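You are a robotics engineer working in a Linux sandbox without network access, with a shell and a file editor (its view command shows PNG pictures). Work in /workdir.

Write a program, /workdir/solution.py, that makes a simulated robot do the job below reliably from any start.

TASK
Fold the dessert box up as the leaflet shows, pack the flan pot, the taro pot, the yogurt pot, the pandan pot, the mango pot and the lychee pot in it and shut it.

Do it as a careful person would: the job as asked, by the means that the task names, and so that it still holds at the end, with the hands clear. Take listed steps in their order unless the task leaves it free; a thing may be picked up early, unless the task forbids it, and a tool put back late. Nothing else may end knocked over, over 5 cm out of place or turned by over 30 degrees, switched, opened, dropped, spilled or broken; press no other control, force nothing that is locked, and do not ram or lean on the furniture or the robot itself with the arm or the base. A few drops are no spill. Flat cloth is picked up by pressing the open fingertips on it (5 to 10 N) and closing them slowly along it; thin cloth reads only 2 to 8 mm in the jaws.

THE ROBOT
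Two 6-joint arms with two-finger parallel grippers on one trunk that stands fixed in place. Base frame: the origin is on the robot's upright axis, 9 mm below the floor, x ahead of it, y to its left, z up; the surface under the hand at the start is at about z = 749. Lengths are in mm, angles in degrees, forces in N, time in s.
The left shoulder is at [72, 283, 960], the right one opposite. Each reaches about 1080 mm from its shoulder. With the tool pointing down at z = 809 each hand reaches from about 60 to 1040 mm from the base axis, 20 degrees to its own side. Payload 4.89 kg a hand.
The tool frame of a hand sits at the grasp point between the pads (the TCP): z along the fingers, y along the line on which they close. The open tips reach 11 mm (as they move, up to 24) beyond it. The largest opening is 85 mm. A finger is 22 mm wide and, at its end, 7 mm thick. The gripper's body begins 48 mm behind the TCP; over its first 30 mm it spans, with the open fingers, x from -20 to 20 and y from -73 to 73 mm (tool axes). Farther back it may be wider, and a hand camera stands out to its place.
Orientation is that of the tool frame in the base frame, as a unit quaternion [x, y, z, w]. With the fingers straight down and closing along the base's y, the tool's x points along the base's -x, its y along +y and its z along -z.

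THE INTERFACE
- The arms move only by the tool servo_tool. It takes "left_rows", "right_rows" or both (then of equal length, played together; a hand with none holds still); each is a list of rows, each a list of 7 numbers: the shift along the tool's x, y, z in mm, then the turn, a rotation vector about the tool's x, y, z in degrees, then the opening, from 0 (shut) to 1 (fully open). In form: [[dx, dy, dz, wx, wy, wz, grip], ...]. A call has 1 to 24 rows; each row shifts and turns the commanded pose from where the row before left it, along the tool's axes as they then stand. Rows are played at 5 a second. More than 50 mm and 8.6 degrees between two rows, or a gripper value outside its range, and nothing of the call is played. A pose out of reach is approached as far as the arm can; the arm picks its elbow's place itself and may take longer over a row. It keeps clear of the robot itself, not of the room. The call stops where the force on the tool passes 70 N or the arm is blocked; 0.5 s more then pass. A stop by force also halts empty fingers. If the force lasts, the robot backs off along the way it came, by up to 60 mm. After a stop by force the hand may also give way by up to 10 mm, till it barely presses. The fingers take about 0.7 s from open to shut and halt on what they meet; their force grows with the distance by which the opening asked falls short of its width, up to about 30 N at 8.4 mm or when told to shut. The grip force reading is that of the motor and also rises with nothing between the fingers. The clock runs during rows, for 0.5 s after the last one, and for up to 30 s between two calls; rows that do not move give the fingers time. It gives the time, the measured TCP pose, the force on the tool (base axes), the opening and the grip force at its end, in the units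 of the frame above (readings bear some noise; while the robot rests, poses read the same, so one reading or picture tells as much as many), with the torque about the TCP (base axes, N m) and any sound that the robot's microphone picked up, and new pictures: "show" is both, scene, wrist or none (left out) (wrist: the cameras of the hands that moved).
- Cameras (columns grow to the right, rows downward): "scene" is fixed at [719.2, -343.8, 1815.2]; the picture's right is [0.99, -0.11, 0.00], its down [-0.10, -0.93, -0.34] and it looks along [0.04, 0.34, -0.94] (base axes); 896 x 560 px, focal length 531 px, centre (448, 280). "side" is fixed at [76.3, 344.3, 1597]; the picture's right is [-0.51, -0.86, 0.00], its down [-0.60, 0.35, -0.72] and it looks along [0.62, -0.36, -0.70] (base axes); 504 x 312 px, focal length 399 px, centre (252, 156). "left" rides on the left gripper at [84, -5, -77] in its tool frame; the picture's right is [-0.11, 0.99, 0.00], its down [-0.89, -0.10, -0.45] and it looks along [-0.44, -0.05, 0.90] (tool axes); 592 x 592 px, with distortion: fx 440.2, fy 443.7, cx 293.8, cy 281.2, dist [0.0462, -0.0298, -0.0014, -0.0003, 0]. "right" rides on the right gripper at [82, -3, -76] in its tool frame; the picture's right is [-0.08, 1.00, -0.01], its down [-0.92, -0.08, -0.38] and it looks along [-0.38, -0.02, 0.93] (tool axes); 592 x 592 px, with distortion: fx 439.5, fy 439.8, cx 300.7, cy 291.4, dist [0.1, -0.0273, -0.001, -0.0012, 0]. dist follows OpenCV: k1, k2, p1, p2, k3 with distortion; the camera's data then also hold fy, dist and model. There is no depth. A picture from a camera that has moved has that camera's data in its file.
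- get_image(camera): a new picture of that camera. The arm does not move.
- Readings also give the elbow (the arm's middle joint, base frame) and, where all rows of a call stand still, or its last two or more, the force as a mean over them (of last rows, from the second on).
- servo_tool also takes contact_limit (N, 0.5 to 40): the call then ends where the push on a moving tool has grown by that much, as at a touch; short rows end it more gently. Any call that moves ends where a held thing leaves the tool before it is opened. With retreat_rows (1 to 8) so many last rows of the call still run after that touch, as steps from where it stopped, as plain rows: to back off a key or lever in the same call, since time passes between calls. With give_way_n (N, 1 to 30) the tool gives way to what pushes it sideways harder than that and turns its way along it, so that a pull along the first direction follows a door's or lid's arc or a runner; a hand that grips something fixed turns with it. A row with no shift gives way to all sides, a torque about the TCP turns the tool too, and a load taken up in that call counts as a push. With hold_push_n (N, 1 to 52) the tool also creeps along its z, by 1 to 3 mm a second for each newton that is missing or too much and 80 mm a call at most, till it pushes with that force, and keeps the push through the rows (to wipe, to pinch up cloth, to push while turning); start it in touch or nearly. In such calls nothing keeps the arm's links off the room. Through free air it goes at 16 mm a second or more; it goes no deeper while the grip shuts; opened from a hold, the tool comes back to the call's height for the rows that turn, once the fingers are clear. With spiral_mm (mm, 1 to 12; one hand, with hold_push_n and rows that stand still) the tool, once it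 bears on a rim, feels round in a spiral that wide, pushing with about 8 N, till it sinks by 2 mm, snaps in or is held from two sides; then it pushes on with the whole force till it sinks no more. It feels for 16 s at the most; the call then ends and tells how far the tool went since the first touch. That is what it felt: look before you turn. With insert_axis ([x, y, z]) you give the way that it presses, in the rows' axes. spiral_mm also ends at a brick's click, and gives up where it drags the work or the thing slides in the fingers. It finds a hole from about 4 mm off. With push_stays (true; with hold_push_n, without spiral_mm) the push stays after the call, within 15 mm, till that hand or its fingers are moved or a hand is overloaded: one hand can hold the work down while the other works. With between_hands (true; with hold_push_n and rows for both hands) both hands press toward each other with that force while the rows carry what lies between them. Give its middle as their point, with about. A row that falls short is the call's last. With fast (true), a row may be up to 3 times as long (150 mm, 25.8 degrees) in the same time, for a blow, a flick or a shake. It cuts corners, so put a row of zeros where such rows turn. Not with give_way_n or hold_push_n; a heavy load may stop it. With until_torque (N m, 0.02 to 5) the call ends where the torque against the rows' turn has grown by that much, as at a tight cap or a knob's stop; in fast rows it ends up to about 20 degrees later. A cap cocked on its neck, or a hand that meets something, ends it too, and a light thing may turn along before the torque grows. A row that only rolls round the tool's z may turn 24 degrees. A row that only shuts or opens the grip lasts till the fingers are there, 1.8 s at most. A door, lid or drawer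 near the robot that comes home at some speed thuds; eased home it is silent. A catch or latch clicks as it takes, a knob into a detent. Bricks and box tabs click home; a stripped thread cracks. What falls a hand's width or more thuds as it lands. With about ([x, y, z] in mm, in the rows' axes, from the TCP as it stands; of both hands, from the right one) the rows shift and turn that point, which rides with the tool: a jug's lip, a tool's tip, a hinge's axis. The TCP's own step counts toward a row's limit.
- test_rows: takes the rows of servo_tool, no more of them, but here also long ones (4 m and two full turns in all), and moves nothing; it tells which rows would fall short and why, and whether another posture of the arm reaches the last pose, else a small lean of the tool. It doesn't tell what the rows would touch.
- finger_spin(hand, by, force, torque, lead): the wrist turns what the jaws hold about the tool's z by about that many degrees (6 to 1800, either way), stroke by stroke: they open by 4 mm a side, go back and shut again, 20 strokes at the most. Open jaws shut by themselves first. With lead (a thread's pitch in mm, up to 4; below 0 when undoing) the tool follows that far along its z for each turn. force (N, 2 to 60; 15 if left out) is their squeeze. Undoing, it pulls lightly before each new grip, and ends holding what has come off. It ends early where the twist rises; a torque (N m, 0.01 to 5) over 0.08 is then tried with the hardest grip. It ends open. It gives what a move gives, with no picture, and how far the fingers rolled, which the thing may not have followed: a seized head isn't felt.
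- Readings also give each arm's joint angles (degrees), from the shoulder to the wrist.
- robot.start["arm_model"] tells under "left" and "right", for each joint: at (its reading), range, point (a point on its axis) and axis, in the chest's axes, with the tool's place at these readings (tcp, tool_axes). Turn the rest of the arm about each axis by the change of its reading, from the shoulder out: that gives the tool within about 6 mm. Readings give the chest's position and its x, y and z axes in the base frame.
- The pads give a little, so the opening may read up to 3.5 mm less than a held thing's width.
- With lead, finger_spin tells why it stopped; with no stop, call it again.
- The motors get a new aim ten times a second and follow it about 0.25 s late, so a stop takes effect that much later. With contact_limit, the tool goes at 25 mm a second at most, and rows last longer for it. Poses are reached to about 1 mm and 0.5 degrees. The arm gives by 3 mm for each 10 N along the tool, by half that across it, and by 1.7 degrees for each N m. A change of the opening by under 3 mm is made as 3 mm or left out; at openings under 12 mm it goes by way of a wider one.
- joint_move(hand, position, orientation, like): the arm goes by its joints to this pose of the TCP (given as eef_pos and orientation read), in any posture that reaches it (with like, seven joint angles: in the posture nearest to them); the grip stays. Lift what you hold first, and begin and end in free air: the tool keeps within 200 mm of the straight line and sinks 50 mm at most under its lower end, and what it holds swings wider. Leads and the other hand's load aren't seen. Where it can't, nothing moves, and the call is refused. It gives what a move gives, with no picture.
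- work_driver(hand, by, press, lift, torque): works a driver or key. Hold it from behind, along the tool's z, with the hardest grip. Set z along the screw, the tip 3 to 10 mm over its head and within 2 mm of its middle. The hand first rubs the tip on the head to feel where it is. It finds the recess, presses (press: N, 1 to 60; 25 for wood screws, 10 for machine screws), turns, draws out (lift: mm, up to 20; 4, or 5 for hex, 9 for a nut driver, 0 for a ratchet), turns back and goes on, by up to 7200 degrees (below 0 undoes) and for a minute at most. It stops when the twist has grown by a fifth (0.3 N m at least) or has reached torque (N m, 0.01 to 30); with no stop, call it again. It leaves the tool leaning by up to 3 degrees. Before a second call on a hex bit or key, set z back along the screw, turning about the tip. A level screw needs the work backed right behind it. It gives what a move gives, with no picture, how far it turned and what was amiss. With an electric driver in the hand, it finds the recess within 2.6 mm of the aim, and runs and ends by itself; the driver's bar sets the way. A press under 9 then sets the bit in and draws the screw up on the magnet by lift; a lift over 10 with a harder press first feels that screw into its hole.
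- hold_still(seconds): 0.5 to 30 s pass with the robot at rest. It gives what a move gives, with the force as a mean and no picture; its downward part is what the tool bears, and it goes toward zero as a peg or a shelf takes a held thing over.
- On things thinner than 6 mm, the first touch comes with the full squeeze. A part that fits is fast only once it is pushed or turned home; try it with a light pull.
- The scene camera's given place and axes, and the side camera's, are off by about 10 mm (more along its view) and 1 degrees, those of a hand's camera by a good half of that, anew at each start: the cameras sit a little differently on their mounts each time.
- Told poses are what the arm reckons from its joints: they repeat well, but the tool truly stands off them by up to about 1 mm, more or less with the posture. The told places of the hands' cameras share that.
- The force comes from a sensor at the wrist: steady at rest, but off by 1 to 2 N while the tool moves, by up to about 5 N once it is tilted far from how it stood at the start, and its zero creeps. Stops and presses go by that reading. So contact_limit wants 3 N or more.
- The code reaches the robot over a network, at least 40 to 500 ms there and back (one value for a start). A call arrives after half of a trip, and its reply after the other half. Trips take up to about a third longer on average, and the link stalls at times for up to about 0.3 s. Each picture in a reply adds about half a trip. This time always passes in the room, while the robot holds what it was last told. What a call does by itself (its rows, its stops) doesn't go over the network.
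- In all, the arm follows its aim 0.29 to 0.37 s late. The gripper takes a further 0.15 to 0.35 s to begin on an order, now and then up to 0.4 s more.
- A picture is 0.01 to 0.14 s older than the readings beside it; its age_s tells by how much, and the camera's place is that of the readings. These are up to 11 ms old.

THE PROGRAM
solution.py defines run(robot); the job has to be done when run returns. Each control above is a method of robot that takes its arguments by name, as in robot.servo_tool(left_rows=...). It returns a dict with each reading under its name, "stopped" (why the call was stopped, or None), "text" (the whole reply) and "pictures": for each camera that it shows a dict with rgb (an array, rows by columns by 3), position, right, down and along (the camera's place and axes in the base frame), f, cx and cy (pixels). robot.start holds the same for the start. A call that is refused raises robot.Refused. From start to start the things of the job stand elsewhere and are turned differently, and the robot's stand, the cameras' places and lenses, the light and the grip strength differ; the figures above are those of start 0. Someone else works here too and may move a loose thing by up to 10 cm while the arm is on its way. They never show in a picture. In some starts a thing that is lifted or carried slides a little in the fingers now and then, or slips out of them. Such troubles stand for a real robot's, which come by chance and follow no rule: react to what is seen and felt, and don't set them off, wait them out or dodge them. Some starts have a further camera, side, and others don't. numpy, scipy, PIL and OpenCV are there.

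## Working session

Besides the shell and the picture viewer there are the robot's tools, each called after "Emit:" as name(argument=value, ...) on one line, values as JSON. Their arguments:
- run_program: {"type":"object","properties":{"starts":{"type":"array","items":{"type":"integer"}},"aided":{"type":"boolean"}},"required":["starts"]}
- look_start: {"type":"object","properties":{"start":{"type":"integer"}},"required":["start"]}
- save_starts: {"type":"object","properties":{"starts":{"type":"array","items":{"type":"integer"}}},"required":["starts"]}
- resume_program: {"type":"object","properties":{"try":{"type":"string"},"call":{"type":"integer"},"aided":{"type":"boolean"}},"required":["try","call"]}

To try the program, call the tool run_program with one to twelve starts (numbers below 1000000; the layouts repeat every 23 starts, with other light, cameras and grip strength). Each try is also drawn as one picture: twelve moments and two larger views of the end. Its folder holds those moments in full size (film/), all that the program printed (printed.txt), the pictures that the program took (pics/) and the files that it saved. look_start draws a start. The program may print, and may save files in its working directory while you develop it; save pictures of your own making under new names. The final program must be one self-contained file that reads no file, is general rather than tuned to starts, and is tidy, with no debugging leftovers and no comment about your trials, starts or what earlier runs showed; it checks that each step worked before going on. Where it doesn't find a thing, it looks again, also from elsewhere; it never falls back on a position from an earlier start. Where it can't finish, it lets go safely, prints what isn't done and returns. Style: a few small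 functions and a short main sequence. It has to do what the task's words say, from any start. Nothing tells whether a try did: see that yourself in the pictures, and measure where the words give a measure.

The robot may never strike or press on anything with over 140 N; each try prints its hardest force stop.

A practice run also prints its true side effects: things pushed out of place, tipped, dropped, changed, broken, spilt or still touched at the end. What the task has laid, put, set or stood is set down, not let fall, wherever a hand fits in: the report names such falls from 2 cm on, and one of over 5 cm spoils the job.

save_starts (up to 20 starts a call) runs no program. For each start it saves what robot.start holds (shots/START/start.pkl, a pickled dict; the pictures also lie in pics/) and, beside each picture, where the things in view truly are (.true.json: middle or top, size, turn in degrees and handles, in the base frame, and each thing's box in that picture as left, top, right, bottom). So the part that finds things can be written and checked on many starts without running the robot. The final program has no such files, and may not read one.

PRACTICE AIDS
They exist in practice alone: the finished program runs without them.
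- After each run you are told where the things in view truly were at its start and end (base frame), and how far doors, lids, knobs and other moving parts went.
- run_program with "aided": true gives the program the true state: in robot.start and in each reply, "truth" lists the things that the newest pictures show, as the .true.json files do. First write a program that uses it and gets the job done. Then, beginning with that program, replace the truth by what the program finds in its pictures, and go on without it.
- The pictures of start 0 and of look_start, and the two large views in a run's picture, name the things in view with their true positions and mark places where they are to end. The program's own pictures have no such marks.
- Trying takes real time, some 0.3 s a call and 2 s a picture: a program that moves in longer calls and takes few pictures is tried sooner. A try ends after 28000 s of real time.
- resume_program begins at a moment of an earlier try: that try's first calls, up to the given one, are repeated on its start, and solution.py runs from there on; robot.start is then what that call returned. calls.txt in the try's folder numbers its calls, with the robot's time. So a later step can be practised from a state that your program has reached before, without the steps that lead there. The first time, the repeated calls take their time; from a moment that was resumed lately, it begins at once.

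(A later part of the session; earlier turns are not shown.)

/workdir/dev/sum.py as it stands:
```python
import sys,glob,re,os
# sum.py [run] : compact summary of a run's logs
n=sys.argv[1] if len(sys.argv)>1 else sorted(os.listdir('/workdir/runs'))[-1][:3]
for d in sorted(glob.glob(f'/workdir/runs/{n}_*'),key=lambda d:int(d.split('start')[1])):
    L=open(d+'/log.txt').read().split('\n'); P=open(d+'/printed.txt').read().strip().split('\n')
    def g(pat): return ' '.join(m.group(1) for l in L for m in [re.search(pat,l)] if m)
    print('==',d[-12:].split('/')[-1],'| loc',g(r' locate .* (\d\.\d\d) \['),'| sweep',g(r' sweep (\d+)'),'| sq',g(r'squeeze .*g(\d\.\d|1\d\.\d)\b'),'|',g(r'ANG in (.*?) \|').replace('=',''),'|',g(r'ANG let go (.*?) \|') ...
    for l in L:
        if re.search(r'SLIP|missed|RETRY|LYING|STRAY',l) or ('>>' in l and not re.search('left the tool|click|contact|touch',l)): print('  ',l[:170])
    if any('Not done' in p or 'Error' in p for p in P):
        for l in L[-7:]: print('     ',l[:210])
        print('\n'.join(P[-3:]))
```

Emit:
run_program(starts=[92,93,95,97,98,99,101,106,108,111,113,114])

```text
start 92: the program ran to its end; ended at 901 s after 386 calls; force stops 0; side effects: none; picture: runs/046_start92/film.png
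truly, at the start (base frame, mm): dessert box middle [788.0, 55.0, 751.0], turned -161.0 degrees; flan pot middle [696.0, -315.0, 761.0], turned 78.0 degrees; dessert box inside top [789.0, 54.0, 752.0], turned -161.0 degrees; taro pot middle [584.0, 251.0, 761.0], turned 36.0 degrees; yogurt pot middle [782.0, 470.0, 761.0], turned -134.0 degrees; pandan pot middle [647.0, 366.0, 761.0], turned -178.0 degrees; mango pot middle [830.0, -280.0, 761.0], turned 77.0 degrees; lychee pot middle [931.0, -279.0, 761.0], turned 177.0 degrees; dessert box right front ear middle [630.0, 111.0, 751.0], turned to -0.0 degrees (shut 90.0, open 0.0); dessert box inner wall middle [738.0, 205.0, 751.0], turned to -0.0 degrees (shut 90.0, open 0.0); dessert box wall top middle [747.0, 178.0, 751.0], turned to -0.0 degrees (shut 90.0, open 0.0); dessert box right side middle [663.0, 13.0, 751.0], turned to 0.0 degrees (shut 90.0, open 0.0); dessert box front wall middle [756.0, 150.0, 751.0], turned to -0.0 degrees (shut 90.0, open 0.0); dessert box right back ear middle [695.0, -81.0, 751.0], turned to 0.0 degrees (shut 90.0, open 0.0); dessert box right lid wing middle [737.0, -171.0, 751.0], turned to 0.0 degrees (shut 90.0, open 0.0)
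truly, at the end (base frame, mm): dessert box middle [686.0, -29.0, 751.0], turned 99.0 degrees; flan pot middle [663.0, -88.0, 764.0], turned 73.0 degrees; dessert box inside top [684.0, -29.0, 752.0], turned 99.0 degrees; taro pot middle [699.0, 28.0, 764.0], turned 84.0 degrees; yogurt pot middle [648.0, 20.0, 764.0], turned -135.0 degrees; pandan pot middle [708.0, -25.0, 764.0], turned -178.0 degrees; mango pot middle [657.0, -34.0, 764.0], turned 68.0 degrees; lychee pot middle [717.0, -81.0, 764.0], turned 173.0 degrees
truly, parts that move: dessert box right front ear turns from 90 (shut) to 0 (open) degrees: -0 at the start, -77.3 to 172 on the way, 89.6 at the end; dessert box inner wall turns from 90 (shut) to 0 (open) degrees: -0 at the start, -0 to 106.7 on the way, 92.1 at the end; dessert box wall top turns from 90 (shut) to 0 (open) degrees: -0 at the start, -0 to 98.5 on the way, 87.1 at the end; dessert box right side turns from 90 (shut) to 0 (open) degrees: 0 at the start, 0 to 160.6 on the way, 90.5 at the end; dessert box front wall turns from 90 (shut) to 0 (open) degrees: -0 at the start, -0.6 to 90.6 on the way, 89.5 at the end; dessert box right back ear turns from 90 (shut) to 0 (open) degrees: 0 at the start, -77.5 to 172 on the way, 89.8 at the end; dessert box right lid wing turns from 90 (shut) to 0 (open) degrees: 0 at the start, 0 to 166.6 on the way, 97.1 at the end; dessert box lid flap turns from 90 (shut) to 0 (open) degrees: 0 at the start, -1.1 to 109.9 on the way, 85.4 at the end

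start 93: the program ran to its end; ended at 981 s after 356 calls; force stops 0; side effects: none; picture: runs/046_start93/film.png
truly, at the start (base frame, mm): dessert box middle [782.0, 123.0, 739.0], turned -173.0 degrees; flan pot middle [639.0, 277.0, 749.0], turned -100.0 degrees; dessert box inside top [782.0, 121.0, 741.0], turned -173.0 degrees; taro pot middle [1025.0, -379.0, 749.0], turned -112.0 degrees; yogurt pot middle [721.0, -250.0, 749.0], turned 166.0 degrees; pandan pot middle [694.0, 408.0, 749.0], turned 22.0 degrees; mango pot middle [825.0, -269.0, 749.0], turned -137.0 degrees; lychee pot middle [841.0, 520.0, 749.0], turned -162.0 degrees; dessert box inner wall middle [762.0, 285.0, 739.0], turned to -0.0 degrees (shut 90.0, open 0.0); dessert box right lid wing middle [689.0, -91.0, 739.0], turned to 0.0 degrees (shut 90.0, open 0.0); dessert box wall top middle [766.0, 254.0, 739.0], turned to -0.0 degrees (shut 90.0, open 0.0); dessert box lid flap middle [817.0, -164.0, 739.0], turned to 0.0 degrees (shut 90.0, open 0.0); dessert box front wall middle [770.0, 224.0, 739.0], turned to -0.0 degrees (shut 90.0, open 0.0); dessert box right front ear middle [641.0, 207.0, 739.0], turned to -0.0 degrees (shut 90.0, open 0.0); dessert box lid middle [806.0, -73.0, 739.0], turned to -0.0 degrees (shut 90.0, open 0.0); dessert box left front ear middle [899.0, 239.0, 739.0], turned to -0.0 degrees (shut 90.0, open 0.0)
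truly, at the end (base frame, mm): dessert box middle [705.0, 73.0, 739.0], turned 98.0 degrees; flan pot middle [719.0, 135.0, 752.0], turned -80.0 degrees; dessert box inside top [704.0, 72.0, 741.0], turned 98.0 degrees; taro pot middle [681.0, 10.0, 752.0], turned -147.0 degrees; yogurt pot middle [676.0, 68.0, 752.0], turned 23.0 degrees; pandan pot middle [666.0, 128.0, 752.0], turned 20.0 degrees; mango pot middle [735.0, 17.0, 752.0], turned -139.0 degrees; lychee pot middle [729.0, 76.0, 752.0], turned -163.0 degrees; dessert box right side middle [691.0, 174.0, 767.0], turned to 90.5 degrees (shut 90.0, open 0.0); dessert box right lid wing middle [688.0, 167.0, 771.0], turned to 94.1 degrees (shut 90.0, open 0.0); dessert box right back ear middle [626.0, 135.0, 767.0], turned to 90.1 degrees (shut 90.0, open 0.0)
truly, parts that move: dessert box inner wall turns from 90 (shut) to 0 (open) degrees: -0 at the start, -0 to 103.4 on the way, 93 at the end; dessert box right lid wing turns from 90 (shut) to 0 (open) degrees: 0 at the start, 0 to 161 on the way, 94.1 at the end; dessert box wall top turns from 90 (shut) to 0 (open) degrees: -0 at the start, -0 to 97.8 on the way, 86.2 at the end; dessert box lid flap turns from 90 (shut) to 0 (open) degrees: 0 at the start, -0.7 to 106 on the way, 85.8 at the end; dessert box front wall turns from 90 (shut) to 0 (open) degrees: -0 at the start, -0.2 to 90.7 on the way, 89.5 at the end; dessert box right front ear turns from 90 (shut) to 0 (open) degrees: -0 at the start, -72.3 to 172 on the way, 89.6 at the end; dessert box lid turns from 90 (shut) to 0 (open) degrees: -0 at the start, -0.2 to 94 on the way, 94 at the end; dessert box left front ear turns from 90 (shut) to 0 (open) degrees: -0 at the start, -72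 to 172 on the way, 89.6 at the end

start 95: the program ran to its end; ended at 916 s after 404 calls; force stops 0; side effects: none; picture: runs/046_start95/film.png
truly, at the start (base frame, mm): dessert box middle [770.0, -167.0, 732.0], turned 149.0 degrees; flan pot middle [987.0, 59.0, 743.0], turned -45.0 degrees; dessert box inside top [769.0, -168.0, 734.0], turned 149.0 degrees; taro pot middle [612.0, -479.0, 743.0], turned 172.0 degrees; yogurt pot middle [722.0, -590.0, 743.0], turned -42.0 degrees; pandan pot middle [1018.0, -624.0, 743.0], turned 13.0 degrees; mango pot middle [793.0, 104.0, 743.0], turned 131.0 degrees; lychee pot middle [817.0, 231.0, 743.0], turned -162.0 degrees; dessert box lid flap middle [614.0, -427.0, 732.0], turned to 0.0 degrees (shut 90.0, open 0.0); dessert box right lid wing middle [569.0, -291.0, 732.0], turned to 0.0 degrees (shut 90.0, open 0.0); dessert box lid middle [664.0, -344.0, 732.0], turned to -0.0 degrees (shut 90.0, open 0.0); dessert box right back ear middle [613.0, -196.0, 732.0], turned to 0.0 degrees (shut 90.0, open 0.0); dessert box back wall middle [715.0, -258.0, 732.0], turned to -0.0 degrees (shut 90.0, open 0.0); dessert box left lid wing middle [755.0, -403.0, 732.0], turned to 0.0 degrees (shut 90.0, open 0.0)
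truly, at the end (base frame, mm): dessert box middle [742.0, -45.0, 732.0], turned 80.0 degrees; flan pot middle [721.0, 15.0, 746.0], turned -16.0 degrees; dessert box inside top [740.0, -45.0, 734.0], turned 80.0 degrees; taro pot middle [709.0, -39.0, 746.0], turned 126.0 degrees; yogurt pot middle [756.0, -104.0, 746.0], turned -41.0 degrees; pandan pot middle [701.0, -93.0, 746.0], turned -9.0 degrees; mango pot middle [773.0, 5.0, 746.0], turned 130.0 degrees; lychee pot middle [764.0, -49.0, 746.0], turned 120.0 degrees
truly, parts that move: dessert box lid flap turns from 90 (shut) to 0 (open) degrees: 0 at the start, -0.8 to 108.6 on the way, 84.9 at the end; dessert box right lid wing turns from 90 (shut) to 0 (open) degrees: 0 at the start, 0 to 166.6 on the way, 96.5 at the end; dessert box lid turns from 90 (shut) to 0 (open) degrees: -0 at the start, -0.5 to 94.8 on the way, 94.8 at the end; dessert box right back ear turns from 90 (shut) to 0 (open) degrees: 0 at the start, -75.9 to 172 on the way, 89.5 at the end; dessert box back wall turns from 90 (shut) to 0 (open) degrees: -0 at the start, -0.1 to 90.6 on the way, 87.7 at the end; dessert box left lid wing turns from 90 (shut) to 0 (open) degrees: 0 at the start, 0 to 169.2 on the way, 98 at the end; dessert box left back ear turns from 90 (shut) to 0 (open) degrees: 0 at the start, -40.7 to 172 on the way, 89.5 at the end; dessert box left side turns from 90 (shut) to 0 (open) degrees: 0 at the start, 0 to 159.9 on the way, 90.5 at the end

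start 97: the program ran to its end; ended at 835 s after 356 calls; force stops 0; side effects: none; picture: runs/046_start97/film.png
truly, at the start (base frame, mm): dessert box middle [745.0, 86.0, 749.0], turned -179.0 degrees; flan pot middle [864.0, 311.0, 759.0], turned 110.0 degrees; dessert box inside top [745.0, 84.0, 750.0], turned -179.0 degrees; taro pot middle [1004.0, -367.0, 759.0], turned 124.0 degrees; yogurt pot middle [767.0, 504.0, 759.0], turned -109.0 degrees; pandan pot middle [782.0, -376.0, 759.0], turned 27.0 degrees; mango pot middle [740.0, -295.0, 759.0], turned -49.0 degrees; lychee pot middle [705.0, 376.0, 759.0], turned 24.0 degrees; dessert box right front ear middle [616.0, 184.0, 749.0], turned to -0.0 degrees (shut 90.0, open 0.0); dessert box right side middle [617.0, 85.0, 749.0], turned to -0.0 degrees (shut 90.0, open 0.0); dessert box right lid wing middle [631.0, -118.0, 749.0], turned to 0.0 degrees (shut 90.0, open 0.0); dessert box lid flap middle [748.0, -205.0, 749.0], turned to 0.0 degrees (shut 90.0, open 0.0); dessert box wall top middle [743.0, 220.0, 749.0], turned to -0.0 degrees (shut 90.0, open 0.0); dessert box front wall middle [744.0, 188.0, 749.0], turned to -0.0 degrees (shut 90.0, open 0.0); dessert box inner wall middle [743.0, 252.0, 749.0], turned to -0.0 degrees (shut 90.0, open 0.0); dessert box lid middle [747.0, -113.0, 749.0], turned to -0.0 degrees (shut 90.0, open 0.0)
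truly, at the end (base frame, mm): dessert box middle [711.0, 26.0, 749.0], turned 99.0 degrees; flan pot middle [725.0, 84.0, 762.0], turned 110.0 degrees; dessert box inside top [709.0, 26.0, 750.0], turned 99.0 degrees; taro pot middle [682.0, 23.0, 762.0], turned 123.0 degrees; yogurt pot middle [672.0, 76.0, 762.0], turned -110.0 degrees; pandan pot middle [686.0, -33.0, 762.0], turned 18.0 degrees; mango pot middle [741.0, -27.0, 762.0], turned -51.0 degrees; lychee pot middle [734.0, 29.0, 762.0], turned 23.0 degrees; dessert box right side middle [696.0, 124.0, 778.0], turned to 90.4 degrees (shut 90.0, open 0.0); dessert box right lid wing middle [693.0, 118.0, 782.0], turned to 92.9 degrees (shut 90.0, open 0.0)
truly, parts that move: dessert box right front ear turns from 90 (shut) to 0 (open) degrees: -0 at the start, -73.4 to 172 on the way, 89.6 at the end; dessert box right side turns from 90 (shut) to 0 (open) degrees: -0 at the start, -0 to 159.5 on the way, 90.4 at the end; dessert box right lid wing turns from 90 (shut) to 0 (open) degrees: 0 at the start, 0 to 160.5 on the way, 92.9 at the end; dessert box lid flap turns from 90 (shut) to 0 (open) degrees: 0 at the start, -0.7 to 106.7 on the way, 85.6 at the end; dessert box wall top turns from 90 (shut) to 0 (open) degrees: -0 at the start, -0 to 97.9 on the way, 88.2 at the end; dessert box front wall turns from 90 (shut) to 0 (open) degrees: -0 at the start, -0.1 to 90.7 on the way, 89.5 at the end; dessert box inner wall turns from 90 (shut) to 0 (open) degrees: -0 at the start, -0 to 103.8 on the way, 91.1 at the end; dessert box lid turns from 90 (shut) to 0 (open) degrees: -0 at the start, -0.3 to 94.3 on the way, 94.3 at the end

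start 98: the program ran to its end; ended at 987 s after 380 calls; force stops 0; side effects: none; picture: runs/046_start98/film.png
truly, at the start (base frame, mm): dessert box middle [746.0, -188.0, 745.0], turned 177.0 degrees; flan pot middle [769.0, 231.0, 757.0], turned 7.0 degrees; dessert box inside top [746.0, -190.0, 747.0], turned 177.0 degrees; taro pot middle [601.0, -584.0, 757.0], turned -51.0 degrees; yogurt pot middle [764.0, -658.0, 757.0], turned -78.0 degrees; pandan pot middle [664.0, -696.0, 757.0], turned 151.0 degrees; mango pot middle [966.0, -10.0, 757.0], turned -22.0 degrees; lychee pot middle [828.0, 85.0, 757.0], turned 46.0 degrees; dessert box right lid wing middle [621.0, -391.0, 745.0], turned to 0.0 degrees (shut 90.0, open 0.0); dessert box lid flap middle [730.0, -490.0, 745.0], turned to 0.0 degrees (shut 90.0, open 0.0); dessert box right back ear middle [616.0, -287.0, 745.0], turned to 0.0 degrees (shut 90.0, open 0.0); dessert box right front ear middle [627.0, -76.0, 745.0], turned to -0.0 degrees (shut 90.0, open 0.0); dessert box lid middle [735.0, -394.0, 745.0], turned to 0.0 degrees (shut 90.0, open 0.0); dessert box right side middle [621.0, -182.0, 745.0], turned to 0.0 degrees (shut 90.0, open 0.0); dessert box inner wall middle [755.0, -25.0, 745.0], turned to -0.0 degrees (shut 90.0, open 0.0); dessert box wall top middle [753.0, -53.0, 745.0], turned to -0.0 degrees (shut 90.0, open 0.0)
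truly, at the end (base frame, mm): dessert box middle [730.0, -82.0, 745.0], turned 76.0 degrees; flan pot middle [748.0, -88.0, 760.0], turned 163.0 degrees; dessert box inside top [728.0, -81.0, 747.0], turned 76.0 degrees; taro pot middle [700.0, -76.0, 760.0], turned -50.0 degrees; yogurt pot middle [737.0, -145.0, 760.0], turned -77.0 degrees; mango pot middle [714.0, -19.0, 760.0], turned 18.0 degrees; lychee pot middle [769.0, -33.0, 760.0], turned 15.0 degrees; dessert box left side middle [705.0, -177.0, 771.0], turned to 90.6 degrees (shut 90.0, open 0.0); dessert box left lid wing middle [703.0, -170.0, 775.0], turned to 96.9 degrees (shut 90.0, open 0.0); dessert box left back ear middle [639.0, -130.0, 771.0], turned to 89.5 degrees (shut 90.0, open 0.0)
truly, parts that move: dessert box right lid wing turns from 90 (shut) to 0 (open) degrees: 0 at the start, 0 to 165.1 on the way, 96.5 at the end; dessert box lid flap turns from 90 (shut) to 0 (open) degrees: 0 at the start, -0.9 to 106.7 on the way, 85.4 at the end; dessert box right back ear turns from 90 (shut) to 0 (open) degrees: 0 at the start, -77.3 to 172 on the way, 89.5 at the end; dessert box right front ear turns from 90 (shut) to 0 (open) degrees: -0 at the start, -77.2 to 172 on the way, 89.6 at the end; dessert box lid turns from 90 (shut) to 0 (open) degrees: 0 at the start, -0.5 to 94.4 on the way, 94.4 at the end; dessert box right side turns from 90 (shut) to 0 (open) degrees: 0 at the start, 0 to 160.5 on the way, 90.6 at the end; dessert box inner wall turns from 90 (shut) to 0 (open) degrees: -0 at the start, -0.3 to 109.2 on the way, 92.3 at the end; dessert box wall top turns from 90 (shut) to 0 (open) degrees: -0 at the start, -0 to 98.2 on the way, 86.9 at the end

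start 99: the program ran to its end; ended at 931 s after 382 calls; force stops 0; side effects: order yogurt broken; order pandan broken; picture: runs/046_start99/film.png
truly, at the start (base frame, mm): dessert box middle [762.0, 18.0, 735.0], turned 169.0 degrees; flan pot middle [697.0, -361.0, 745.0], turned -146.0 degrees; dessert box inside top [762.0, 16.0, 737.0], turned 169.0 degrees; taro pot middle [836.0, 301.0, 745.0], turned 54.0 degrees; yogurt pot middle [984.0, 250.0, 745.0], turned -53.0 degrees; pandan pot middle [939.0, -393.0, 745.0], turned 134.0 degrees; mango pot middle [666.0, 263.0, 745.0], turned -154.0 degrees; lychee pot middle [1020.0, -211.0, 745.0], turned -120.0 degrees; dessert box right front ear middle [655.0, 150.0, 735.0], turned to -0.0 degrees (shut 90.0, open 0.0); dessert box right lid wing middle [603.0, -164.0, 735.0], turned to 0.0 degrees (shut 90.0, open 0.0); dessert box lid flap middle [703.0, -279.0, 735.0], turned to 0.0 degrees (shut 90.0, open 0.0); dessert box lid middle [721.0, -185.0, 735.0], turned to 0.0 degrees (shut 90.0, open 0.0); dessert box inner wall middle [794.0, 177.0, 735.0], turned to -0.0 degrees (shut 90.0, open 0.0); dessert box wall top middle [788.0, 149.0, 735.0], turned to -0.0 degrees (shut 90.0, open 0.0); dessert box right back ear middle [613.0, -60.0, 735.0], turned to 0.0 degrees (shut 90.0, open 0.0); dessert box front wall middle [783.0, 121.0, 735.0], turned to -0.0 degrees (shut 90.0, open 0.0)
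truly, at the end (base frame, mm): dessert box middle [664.0, -31.0, 735.0], turned 90.0 degrees; flan pot middle [634.0, -85.0, 748.0], turned -147.0 degrees; dessert box inside top [662.0, -31.0, 737.0], turned 90.0 degrees; taro pot middle [687.0, -31.0, 748.0], turned 55.0 degrees; yogurt pot middle [634.0, 22.0, 748.0], turned -21.0 degrees; pandan pot middle [638.0, -33.0, 748.0], turned 162.0 degrees; mango pot middle [685.0, 21.0, 748.0], turned -157.0 degrees; lychee pot middle [684.0, -85.0, 748.0], turned -125.0 degrees; dessert box left side middle [664.0, -136.0, 761.0], turned to 90.6 degrees (shut 90.0, open 0.0); dessert box left lid wing middle [659.0, -129.0, 764.0], turned to 97.7 degrees (shut 90.0, open 0.0); dessert box left back ear middle [586.0, -108.0, 760.0], turned to 89.5 degrees (shut 90.0, open 0.0)
truly, parts that move: dessert box right front ear turns from 90 (shut) to 0 (open) degrees: -0 at the start, -77.7 to 172 on the way, 89.6 at the end; dessert box right lid wing turns from 90 (shut) to 0 (open) degrees: 0 at the start, 0 to 168.3 on the way, 98 at the end; dessert box lid flap turns from 90 (shut) to 0 (open) degrees: 0 at the start, -1 to 108 on the way, 85 at the end; dessert box lid turns from 90 (shut) to 0 (open) degrees: 0 at the start, -0.5 to 94.8 on the way, 94.8 at the end; dessert box inner wall turns from 90 (shut) to 0 (open) degrees: -0 at the start, -0.9 to 103.1 on the way, 90.2 at the end; dessert box wall top turns from 90 (shut) to 0 (open) degrees: -0 at the start, -0 to 98.6 on the way, 89 at the end; dessert box right back ear turns from 90 (shut) to 0 (open) degrees: 0 at the start, -77.7 to 172 on the way, 89.5 at the end; dessert box front wall turns from 90 (shut) to 0 (open) degrees: -0 at the start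, -0.7 to 90.6 on the way, 89.4 at the end

start 101: the program ran to its end; ended at 928 s after 382 calls; force stops 0; side effects: none; picture: runs/046_start101/film.png
truly, at the start (base frame, mm): dessert box middle [759.0, 36.0, 740.0], turned -168.0 degrees; flan pot middle [1024.0, 144.0, 749.0], turned 68.0 degrees; dessert box inside top [760.0, 34.0, 741.0], turned -168.0 degrees; taro pot middle [798.0, 301.0, 749.0], turned -170.0 degrees; yogurt pot middle [997.0, 246.0, 749.0], turned 138.0 degrees; pandan pot middle [754.0, -338.0, 749.0], turned 14.0 degrees; mango pot middle [739.0, -410.0, 749.0], turned -19.0 degrees; lychee pot middle [763.0, -521.0, 749.0], turned 128.0 degrees; dessert box right lid wing middle [686.0, -202.0, 740.0], turned to 0.0 degrees (shut 90.0, open 0.0); dessert box right front ear middle [606.0, 112.0, 740.0], turned to -0.0 degrees (shut 90.0, open 0.0); dessert box right back ear middle [651.0, -95.0, 740.0], turned to 0.0 degrees (shut 90.0, open 0.0); dessert box right side middle [629.0, 8.0, 740.0], turned to 0.0 degrees (shut 90.0, open 0.0); dessert box inner wall middle [722.0, 208.0, 740.0], turned to -0.0 degrees (shut 90.0, open 0.0); dessert box wall top middle [729.0, 176.0, 740.0], turned to -0.0 degrees (shut 90.0, open 0.0); dessert box front wall middle [736.0, 143.0, 740.0], turned to -0.0 degrees (shut 90.0, open 0.0); dessert box lid middle [804.0, -172.0, 740.0], turned to 0.0 degrees (shut 90.0, open 0.0)
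truly, at the end (base frame, mm): dessert box middle [666.0, -7.0, 740.0], turned 86.0 degrees; flan pot middle [692.0, 46.0, 752.0], turned 85.0 degrees; dessert box inside top [665.0, -7.0, 741.0], turned 86.0 degrees; taro pot middle [688.0, -8.0, 752.0], turned -167.0 degrees; yogurt pot middle [642.0, 48.0, 752.0], turned 169.0 degrees; pandan pot middle [631.0, -57.0, 752.0], turned 11.0 degrees; mango pot middle [638.0, -5.0, 752.0], turned -18.0 degrees; lychee pot middle [682.0, -62.0, 752.0], turned 129.0 degrees
truly, parts that move: dessert box right lid wing turns from 90 (shut) to 0 (open) degrees: 0 at the start, 0 to 167.3 on the way, 97.5 at the end; dessert box right front ear turns from 90 (shut) to 0 (open) degrees: -0 at the start, -71.6 to 172 on the way, 89.6 at the end; dessert box right back ear turns from 90 (shut) to 0 (open) degrees: 0 at the start, -71.3 to 172 on the way, 89.5 at the end; dessert box right side turns from 90 (shut) to 0 (open) degrees: 0 at the start, 0 to 159 on the way, 90.4 at the end; dessert box inner wall turns from 90 (shut) to 0 (open) degrees: -0 at the start, -0 to 99.4 on the way, 90.1 at the end; dessert box wall top turns from 90 (shut) to 0 (open) degrees: -0 at the start, -0 to 98.3 on the way, 89.3 at the end; dessert box front wall turns from 90 (shut) to 0 (open) degrees: -0 at the start, -0.2 to 90.9 on the way, 89.5 at the end; dessert box lid turns from 90 (shut) to 0 (open) degrees: 0 at the start, -0.5 to 94.5 on the way, 94.5 at the end

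start 106: the program ran to its end; ended at 945 s after 402 calls; force stops 0; side effects: none; picture: runs/046_start106/film.png
truly, at the start (base frame, mm): dessert box middle [824.0, -179.0, 732.0], turned 140.0 degrees; flan pot middle [848.0, 38.0, 744.0], turned 116.0 degrees; dessert box inside top [823.0, -180.0, 734.0], turned 140.0 degrees; taro pot middle [723.0, 49.0, 744.0], turned -121.0 degrees; yogurt pot middle [857.0, -574.0, 744.0], turned -102.0 degrees; pandan pot middle [714.0, -612.0, 744.0], turned 4.0 degrees; mango pot middle [972.0, 4.0, 744.0], turned 39.0 degrees; lychee pot middle [685.0, -525.0, 744.0], turned 78.0 degrees; dessert box lid flap middle [638.0, -397.0, 732.0], turned to 0.0 degrees (shut 90.0, open 0.0); dessert box lid middle [697.0, -328.0, 732.0], turned to -0.0 degrees (shut 90.0, open 0.0); dessert box right lid wing middle [603.0, -253.0, 732.0], turned to 0.0 degrees (shut 90.0, open 0.0); dessert box left lid wing middle [786.0, -408.0, 732.0], turned to 0.0 degrees (shut 90.0, open 0.0); dessert box right side middle [724.0, -94.0, 732.0], turned to 0.0 degrees (shut 90.0, open 0.0); dessert box right back ear middle [659.0, -170.0, 732.0], turned to 0.0 degrees (shut 90.0, open 0.0); dessert box right front ear middle [790.0, -16.0, 732.0], turned to -0.0 degrees (shut 90.0, open 0.0); dessert box back wall middle [759.0, -255.0, 732.0], turned to -0.0 degrees (shut 90.0, open 0.0)
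truly, at the end (base frame, mm): dessert box middle [728.0, -61.0, 732.0], turned 90.0 degrees; flan pot middle [749.0, -62.0, 747.0], turned 138.0 degrees; dessert box inside top [727.0, -61.0, 734.0], turned 90.0 degrees; taro pot middle [754.0, -3.0, 747.0], turned -124.0 degrees; yogurt pot middle [749.0, -118.0, 747.0], turned -101.0 degrees; pandan pot middle [696.0, -116.0, 747.0], turned 3.0 degrees; mango pot middle [696.0, -3.0, 747.0], turned 88.0 degrees; lychee pot middle [700.0, -62.0, 747.0], turned -67.0 degrees; dessert box left side middle [728.0, -165.0, 759.0], turned to 90.4 degrees (shut 90.0, open 0.0); dessert box left lid wing middle [724.0, -158.0, 764.0], turned to 97.9 degrees (shut 90.0, open 0.0); dessert box left back ear middle [657.0, -136.0, 759.0], turned to 89.5 degrees (shut 90.0, open 0.0)
truly, parts that move: dessert box lid flap turns from 90 (shut) to 0 (open) degrees: 0 at the start, -0.9 to 107.3 on the way, 86.1 at the end; dessert box lid turns from 90 (shut) to 0 (open) degrees: -0 at the start, -0.3 to 93.7 on the way, 93.7 at the end; dessert box right lid wing turns from 90 (shut) to 0 (open) degrees: 0 at the start, 0 to 170.4 on the way, 99.7 at the end; dessert box left lid wing turns from 90 (shut) to 0 (open) degrees: 0 at the start, 0 to 168.5 on the way, 97.9 at the end; dessert box right side turns from 90 (shut) to 0 (open) degrees: 0 at the start, 0 to 160.5 on the way, 90.4 at the end; dessert box right back ear turns from 90 (shut) to 0 (open) degrees: 0 at the start, -76.9 to 172 on the way, 89.5 at the end; dessert box right front ear turns from 90 (shut) to 0 (open) degrees: -0 at the start, -77.1 to 172 on the way, 89.6 at the end; dessert box back wall turns from 90 (shut) to 0 (open) degrees: -0 at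 the start, -0.3 to 90.5 on the way, 87.7 at the end

start 108: the program ran to its end; ended at 283 s after 133 calls; force stops 0; side effects: flan box hangs over the edge; picture: runs/046_start108/film.png
truly, at the start (base frame, mm): dessert box middle [747.0, -94.0, 734.0], turned -161.0 degrees; flan pot middle [605.0, -421.0, 745.0], turned 167.0 degrees; dessert box inside top [748.0, -96.0, 735.0], turned -161.0 degrees; taro pot middle [889.0, 206.0, 745.0], turned 21.0 degrees; yogurt pot middle [735.0, -515.0, 745.0], turned -179.0 degrees; pandan pot middle [940.0, -430.0, 745.0], turned -54.0 degrees; mango pot middle [919.0, 67.0, 745.0], turned -117.0 degrees; lychee pot middle [776.0, 153.0, 745.0], turned -161.0 degrees; dessert box inner wall middle [693.0, 63.0, 734.0], turned to -0.0 degrees (shut 90.0, open 0.0); dessert box right lid wing middle [717.0, -329.0, 734.0], turned to 0.0 degrees (shut 90.0, open 0.0); dessert box right front ear middle [603.0, -34.0, 734.0], turned to -0.0 degrees (shut 90.0, open 0.0); dessert box wall top middle [702.0, 35.0, 734.0], turned to -0.0 degrees (shut 90.0, open 0.0); dessert box right back ear middle [672.0, -233.0, 734.0], turned to 0.0 degrees (shut 90.0, open 0.0); dessert box front wall middle [712.0, 7.0, 734.0], turned to -0.0 degrees (shut 90.0, open 0.0); dessert box right side middle [637.0, -133.0, 734.0], turned to 0.0 degrees (shut 90.0, open 0.0); dessert box lid middle [816.0, -291.0, 734.0], turned to 0.0 degrees (shut 90.0, open 0.0)
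truly, at the end (base frame, mm): dessert box middle [594.0, -75.0, 734.0], turned -88.0 degrees; flan pot middle [605.0, -421.0, 745.0], turned 167.0 degrees; dessert box inside top [596.0, -75.0, 736.0], turned -88.0 degrees; taro pot middle [889.0, 206.0, 745.0], turned 21.0 degrees; yogurt pot middle [735.0, -515.0, 745.0], turned -179.0 degrees; pandan pot middle [884.0, -467.0, 745.0], turned -57.0 degrees; mango pot middle [820.0, 268.0, 745.0], turned -106.0 degrees; lychee pot middle [796.0, 180.0, 745.0], turned -158.0 degrees; dessert box right front ear middle [500.0, -187.0, 761.0], turned to -42.3 degrees (shut 90.0, open 0.0); dessert box right side middle [597.0, -165.0, 761.0], turned to 89.9 degrees (shut 90.0, open 0.0); dessert box right back ear middle [696.0, -182.0, 761.0], turned to -42.2 degrees (shut 90.0, open 0.0)
truly, parts that move: dessert box inner wall turns from 90 (shut) to 0 (open) degrees: -0 at the start, -0 to -0 on the way, 0 at the end; dessert box right lid wing turns from 90 (shut) to 0 (open) degrees: 0 at the start, 0 to 0 on the way, 0 at the end; dessert box right front ear turns from 90 (shut) to 0 (open) degrees: -0 at the start, -77.4 to -0 on the way, -42.3 at the end; dessert box wall top turns from 90 (shut) to 0 (open) degrees: -0 at the start, -0 to -0 on the way, 0 at the end; dessert box right back ear turns from 90 (shut) to 0 (open) degrees: 0 at the start, -77.4 to 0 on the way, -42.2 at the end; dessert box front wall turns from 90 (shut) to 0 (open) degrees: -0 at the start, -0.1 to -0 on the way, -0.1 at the end; dessert box right side turns from 90 (shut) to 0 (open) degrees: 0 at the start, 0 to 160.7 on the way, 89.9 at the end; dessert box lid turns from 90 (shut) to 0 (open) degrees: 0 at the start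, 0 to 0 on the way, 0 at the end
Not done: fold the box, pack the pots, shut the lid (an ear did not fold in).

start 111: the program ran to its end; ended at 991 s after 427 calls; force stops 0; side effects: none; picture: runs/046_start111/film.png
truly, at the start (base frame, mm): dessert box middle [782.0, 356.0, 743.0], turned 141.0 degrees; flan pot middle [669.0, -38.0, 754.0], turned -72.0 degrees; dessert box inside top [781.0, 354.0, 744.0], turned 141.0 degrees; taro pot middle [890.0, -47.0, 754.0], turned 21.0 degrees; yogurt pot middle [728.0, 632.0, 754.0], turned -55.0 degrees; pandan pot middle [836.0, 660.0, 754.0], turned 135.0 degrees; mango pot middle [1046.0, 450.0, 754.0], turned -168.0 degrees; lychee pot middle [728.0, -89.0, 754.0], turned 76.0 degrees; dessert box right side middle [687.0, 434.0, 743.0], turned to 0.0 degrees (shut 90.0, open 0.0); dessert box right back ear middle [620.0, 352.0, 743.0], turned to 0.0 degrees (shut 90.0, open 0.0); dessert box lid flap middle [586.0, 118.0, 743.0], turned to 0.0 degrees (shut 90.0, open 0.0); dessert box right front ear middle [754.0, 515.0, 743.0], turned to -0.0 degrees (shut 90.0, open 0.0); dessert box left lid wing middle [732.0, 120.0, 743.0], turned to 0.0 degrees (shut 90.0, open 0.0); dessert box lid middle [648.0, 193.0, 743.0], turned to -0.0 degrees (shut 90.0, open 0.0); dessert box right lid wing middle [560.0, 262.0, 743.0], turned to 0.0 degrees (shut 90.0, open 0.0); dessert box back wall middle [714.0, 272.0, 743.0], turned to -0.0 degrees (shut 90.0, open 0.0)
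truly, at the end (base frame, mm): dessert box middle [698.0, 108.0, 743.0], turned 83.0 degrees; flan pot middle [667.0, 113.0, 757.0], turned -54.0 degrees; dessert box inside top [697.0, 108.0, 744.0], turned 83.0 degrees; taro pot middle [657.0, 57.0, 757.0], turned -33.0 degrees; yogurt pot middle [677.0, 167.0, 757.0], turned 77.0 degrees; pandan pot middle [729.0, 160.0, 757.0], turned 131.0 degrees; mango pot middle [722.0, 106.0, 757.0], turned -104.0 degrees; lychee pot middle [713.0, 51.0, 757.0], turned 70.0 degrees; dessert box right back ear middle [631.0, 182.0, 771.0], turned to 89.5 degrees (shut 90.0, open 0.0); dessert box right side middle [710.0, 202.0, 771.0], turned to 90.3 degrees (shut 90.0, open 0.0); dessert box right lid wing middle [705.0, 195.0, 774.0], turned to 98.0 degrees (shut 90.0, open 0.0); dessert box back wall middle [619.0, 118.0, 771.0], turned to 87.9 degrees (shut 90.0, open 0.0); dessert box lid middle [691.0, 109.0, 796.0], turned to 94.6 degrees (shut 90.0, open 0.0)
truly, parts that move: dessert box right side turns from 90 (shut) to 0 (open) degrees: 0 at the start, 0 to 159.4 on the way, 90.3 at the end; dessert box right back ear turns from 90 (shut) to 0 (open) degrees: 0 at the start, -73.1 to 172 on the way, 89.5 at the end; dessert box lid flap turns from 90 (shut) to 0 (open) degrees: 0 at the start, -1.2 to 105.8 on the way, 85.2 at the end; dessert box right front ear turns from 90 (shut) to 0 (open) degrees: -0 at the start, -73.2 to 172 on the way, 89.6 at the end; dessert box left lid wing turns from 90 (shut) to 0 (open) degrees: 0 at the start, 0 to 167.8 on the way, 97.5 at the end; dessert box lid turns from 90 (shut) to 0 (open) degrees: -0 at the start, -0.6 to 94.6 on the way, 94.6 at the end; dessert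 box right lid wing turns from 90 (shut) to 0 (open) degrees: 0 at the start, 0 to 169.1 on the way, 98 at the end; dessert box back wall turns from 90 (shut) to 0 (open) degrees: -0 at the start, -0.4 to 90.4 on the way, 87.9 at the end

start 113: the program ran to its end; ended at 876 s after 370 calls; force stops 0; side effects: none; picture: runs/046_start113/film.png
truly, at the start (base frame, mm): dessert box middle [777.0, -45.0, 748.0], turned -26.0 degrees; flan pot middle [927.0, 326.0, 759.0], turned 126.0 degrees; dessert box inside top [778.0, -43.0, 750.0], turned -26.0 degrees; taro pot middle [790.0, -419.0, 759.0], turned 25.0 degrees; yogurt pot middle [818.0, 340.0, 759.0], turned 95.0 degrees; pandan pot middle [777.0, 454.0, 759.0], turned -136.0 degrees; mango pot middle [885.0, -342.0, 759.0], turned 175.0 degrees; lychee pot middle [610.0, -355.0, 759.0], turned 54.0 degrees; dessert box inner wall middle [708.0, -188.0, 748.0], turned to -0.0 degrees (shut 90.0, open 0.0); dessert box left front ear middle [622.0, -82.0, 748.0], turned to -0.0 degrees (shut 90.0, open 0.0); dessert box wall top middle [721.0, -162.0, 748.0], turned to -0.0 degrees (shut 90.0, open 0.0); dessert box front wall middle [734.0, -135.0, 748.0], turned to -0.0 degrees (shut 90.0, open 0.0); dessert box left side middle [665.0, 9.0, 748.0], turned to 0.0 degrees (shut 90.0, open 0.0); dessert box right front ear middle [845.0, -189.0, 748.0], turned to -0.0 degrees (shut 90.0, open 0.0); dessert box right side middle [889.0, -98.0, 748.0], turned to 0.0 degrees (shut 90.0, open 0.0)
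truly, at the end (base frame, mm): dessert box middle [676.0, 37.0, 748.0], turned 85.0 degrees; flan pot middle [650.0, 95.0, 762.0], turned 133.0 degrees; dessert box inside top [675.0, 37.0, 750.0], turned 85.0 degrees; taro pot middle [638.0, -19.0, 762.0], turned 24.0 degrees; yogurt pot middle [699.0, 34.0, 762.0], turned 95.0 degrees; pandan pot middle [704.0, 89.0, 762.0], turned -137.0 degrees; mango pot middle [694.0, -24.0, 762.0], turned 175.0 degrees; lychee pot middle [646.0, 39.0, 762.0], turned -102.0 degrees; dessert box right side middle [685.0, 135.0, 775.0], turned to 90.6 degrees (shut 90.0, open 0.0); dessert box right lid wing middle [680.0, 127.0, 780.0], turned to 99.6 degrees (shut 90.0, open 0.0); dessert box right back ear middle [611.0, 112.0, 774.0], turned to 89.5 degrees (shut 90.0, open 0.0)
truly, parts that move: dessert box inner wall turns from 90 (shut) to 0 (open) degrees: -0 at the start, -0 to 104.9 on the way, 93.2 at the end; dessert box left front ear turns from 90 (shut) to 0 (open) degrees: -0 at the start, -78 to 172 on the way, 89.6 at the end; dessert box wall top turns from 90 (shut) to 0 (open) degrees: -0 at the start, -0 to 98.4 on the way, 86 at the end; dessert box front wall turns from 90 (shut) to 0 (open) degrees: -0 at the start, -0.4 to 90.6 on the way, 89.5 at the end; dessert box left side turns from 90 (shut) to 0 (open) degrees: 0 at the start, 0 to 160.7 on the way, 90.5 at the end; dessert box right front ear turns from 90 (shut) to 0 (open) degrees: -0 at the start, -76.6 to 172 on the way, 89.6 at the end; dessert box right side turns from 90 (shut) to 0 (open) degrees: 0 at the start, 0 to 160.2 on the way, 90.6 at the end; dessert box lid flap turns from 90 (shut) to 0 (open) degrees: 0 at the start,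 -1.1 to 108.6 on the way, 86.7 at the end

start 114: the program ran to its end; ended at 1028 s after 382 calls; force stops 0; side effects: none; picture: runs/046_start114/film.png
truly, at the start (base frame, mm): dessert box middle [775.0, -52.0, 734.0], turned 20.0 degrees; flan pot middle [716.0, 369.0, 744.0], turned -157.0 degrees; dessert box inside top [775.0, -50.0, 736.0], turned 20.0 degrees; taro pot middle [978.0, -372.0, 744.0], turned -41.0 degrees; yogurt pot middle [961.0, 237.0, 744.0], turned -3.0 degrees; pandan pot middle [909.0, 387.0, 744.0], turned 176.0 degrees; mango pot middle [778.0, -433.0, 744.0], turned -55.0 degrees; lychee pot middle [649.0, -214.0, 744.0], turned -132.0 degrees; dessert box left front ear middle [693.0, -187.0, 734.0], turned to -0.0 degrees (shut 90.0, open 0.0); dessert box inner wall middle [831.0, -202.0, 734.0], turned to -0.0 degrees (shut 90.0, open 0.0); dessert box wall top middle [820.0, -174.0, 734.0], turned to -0.0 degrees (shut 90.0, open 0.0); dessert box front wall middle [810.0, -146.0, 734.0], turned to -0.0 degrees (shut 90.0, open 0.0); dessert box left side middle [658.0, -95.0, 734.0], turned to 0.0 degrees (shut 90.0, open 0.0); dessert box left back ear middle [625.0, -2.0, 734.0], turned to 0.0 degrees (shut 90.0, open 0.0)
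truly, at the end (base frame, mm): dessert box middle [689.0, -2.0, 734.0], turned 89.0 degrees; flan pot middle [713.0, 55.0, 747.0], turned -159.0 degrees; dessert box inside top [688.0, -2.0, 736.0], turned 89.0 degrees; taro pot middle [659.0, -57.0, 747.0], turned -73.0 degrees; yogurt pot middle [712.0, -4.0, 748.0], turned -6.0 degrees; pandan pot middle [660.0, 57.0, 748.0], turned -146.0 degrees; mango pot middle [708.0, -60.0, 749.0], turned -56.0 degrees; lychee pot middle [658.0, 0.0, 748.0], turned 84.0 degrees
truly, parts that move: dessert box left front ear turns from 90 (shut) to 0 (open) degrees: -0 at the start, -76.5 to 172 on the way, 89.6 at the end; dessert box inner wall turns from 90 (shut) to 0 (open) degrees: -0 at the start, -0 to 105.4 on the way, 91.4 at the end; dessert box wall top turns from 90 (shut) to 0 (open) degrees: -0 at the start, -0 to 98.2 on the way, 87.8 at the end; dessert box front wall turns from 90 (shut) to 0 (open) degrees: -0 at the start, -0.3 to 90.6 on the way, 89.5 at the end; dessert box left side turns from 90 (shut) to 0 (open) degrees: 0 at the start, 0 to 160.2 on the way, 91.4 at the end; dessert box left back ear turns from 90 (shut) to 0 (open) degrees: 0 at the start, -76.1 to 172 on the way, 89.9 at the end; dessert box right lid wing turns from 90 (shut) to 0 (open) degrees: 0 at the start, 0 to 170.2 on the way, 99.8 at the end; dessert box lid flap turns from 90 (shut) to 0 (open) degrees: 0 at the start, -0.8 to 104 on the way, 84.8 at the end
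```

```bash
cd /workdir; python3 dev/sum.py 046
```

```text
== 046_start92 | loc 0.95 0.90 0.88 0.97 0.98 0.96 0.96 0.96 | sweep 161 163 92 90 166 167 94 | sq 9.1 |  | 
   #281 t676 pot missed 4 [636.  426.  749.9] 83.30
== 046_start93 | loc 0.99 0.95 0.95 0.98 1.00 1.00 1.00 1.00 | sweep 159 159 91 90 160 166 95 | sq 9.1 |  | 
   #47 t109 pot missed 1 [1092.  -414.   738.2] 85.20
== 046_start95 | loc 0.89 0.92 0.92 0.92 0.91 1.00 1.00 1.00 1.00 | sweep 161 161 93 90 168 164 93 | sq 9.7 |  | 
== 046_start97 | loc 0.95 0.83 0.79 0.99 1.00 1.00 1.00 1.00 | sweep 158 159 92 91 160 168 95 | sq 9.1 |  | 
== 046_start98 | loc 0.99 0.99 0.94 0.94 0.93 0.94 0.82 0.86 0.78 | sweep 162 163 92 90 166 165 93 | sq 9.1 |  | 
      >>#213 left hand out of reach, approached as far as the arm can: row 9 (row 9: joint 3 at its end (1 is at the shoulder); short by 7.0 mm and 1.0 degrees)
      >>#214 left hand out of reach, approached as far as the arm can: row 1 (row 1: joint 3 at its end (1 is at the shoulder); short by 7.0 mm and 1.0 degrees)
      >>#215 left hand out of reach, approached as far as the arm can: row 1 (row 1: joint 3 at its end (1 is at the shoulder); short by 7.0 mm and 1.0 degrees)
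   #323 t865 pot missed 1 [892.  276.  744.3] 84.70
== 046_start99 | loc 0.99 0.91 0.92 0.77 1.00 1.00 1.00 1.00 | sweep 162 162 92 90 168 167 94 | sq 9.1 |  | 
      >>#293 heard: crack
      >>#334 heard: crack
== 046_start101 | loc 0.92 0.91 0.88 0.88 1.00 1.00 1.00 1.00 | sweep 156 159 92 91 167 166 96 | sq 9.2 |  | 
== 046_start106 | loc 0.96 0.96 1.00 1.00 0.95 0.98 1.00 1.00 1.00 | sweep 161 155 91 90 168 169 95 | sq 9.2 |  | 
   #325 t787 pot missed 0 [ 794.  -636.   730.9] 83.20
== 046_start108 | loc 1.00 1.00 | sweep 162 163 | sq  |  | 
      #116 t246 ear 2.5 l [-85.2 -53.7  19.7] e[-1.3 -0.6 -1.1] F[-3.8 -2.5 -1.9] g17.2
      #117 t248 ear l [-90.7 -53.8  19.8] e[-1.8 -0.7 -1.4] F[-5.5 -3.8 -0.2] g6.8
         >>#122 stopped in row 6 (left hand): the held thing left the tool; the commanded pose is now the measured one
      #124 t264 ear 1.2 l [-84.7  55.9  24.3] e[-0.8  2.9  3.5] F[-2.9  7.3  3.7] g16.8
      #125 t265 ear l [-90.   54.7  22.7] e[-1.1  1.6  1.5] F[-3.1  5.7  1. ] g0.0
         >>#130 stopped in row 4 (right hand): the held thing left the tool; the commanded pose is now the measured one
      
Not done: fold the box, pack the pots, shut the lid (an ear did not fold in).
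== 046_start111 | loc 1.00 1.00 0.87 0.88 0.97 1.00 1.00 1.00 1.00 | sweep 159 156 92 90 168 166 93 | sq 9.6 |  | 
   #56 t110 RETRY put
   #58 t113 RETRY put
   #60 t115 RETRY put
   #60 t115 RETRY back
   #83 t141 pot missed 2 [ 764.  -234.   740.7] 84.80
== 046_start113 | loc 0.96 0.92 0.92 0.99 0.98 1.00 1.00 1.00 0.96 | sweep 161 161 92 90 168 168 96 | sq 9.3 |  | 
   #303 t750 SLIPPED [705.8 204.5 816.9  16.2 -19.4 -50.1  43. ] 43.20
== 046_start114 | loc 0.92 1.00 1.00 0.99 0.98 1.00 0.92 0.94 | sweep 161 156 92 90 167 168 95 | sq 9.3 |  | 
   #61 t142 SLIPPED [ 661.4 -325.1  768.6    0.1   -0.2   30.4   43.9] 44.30
   #305 t844 RETRY put
```

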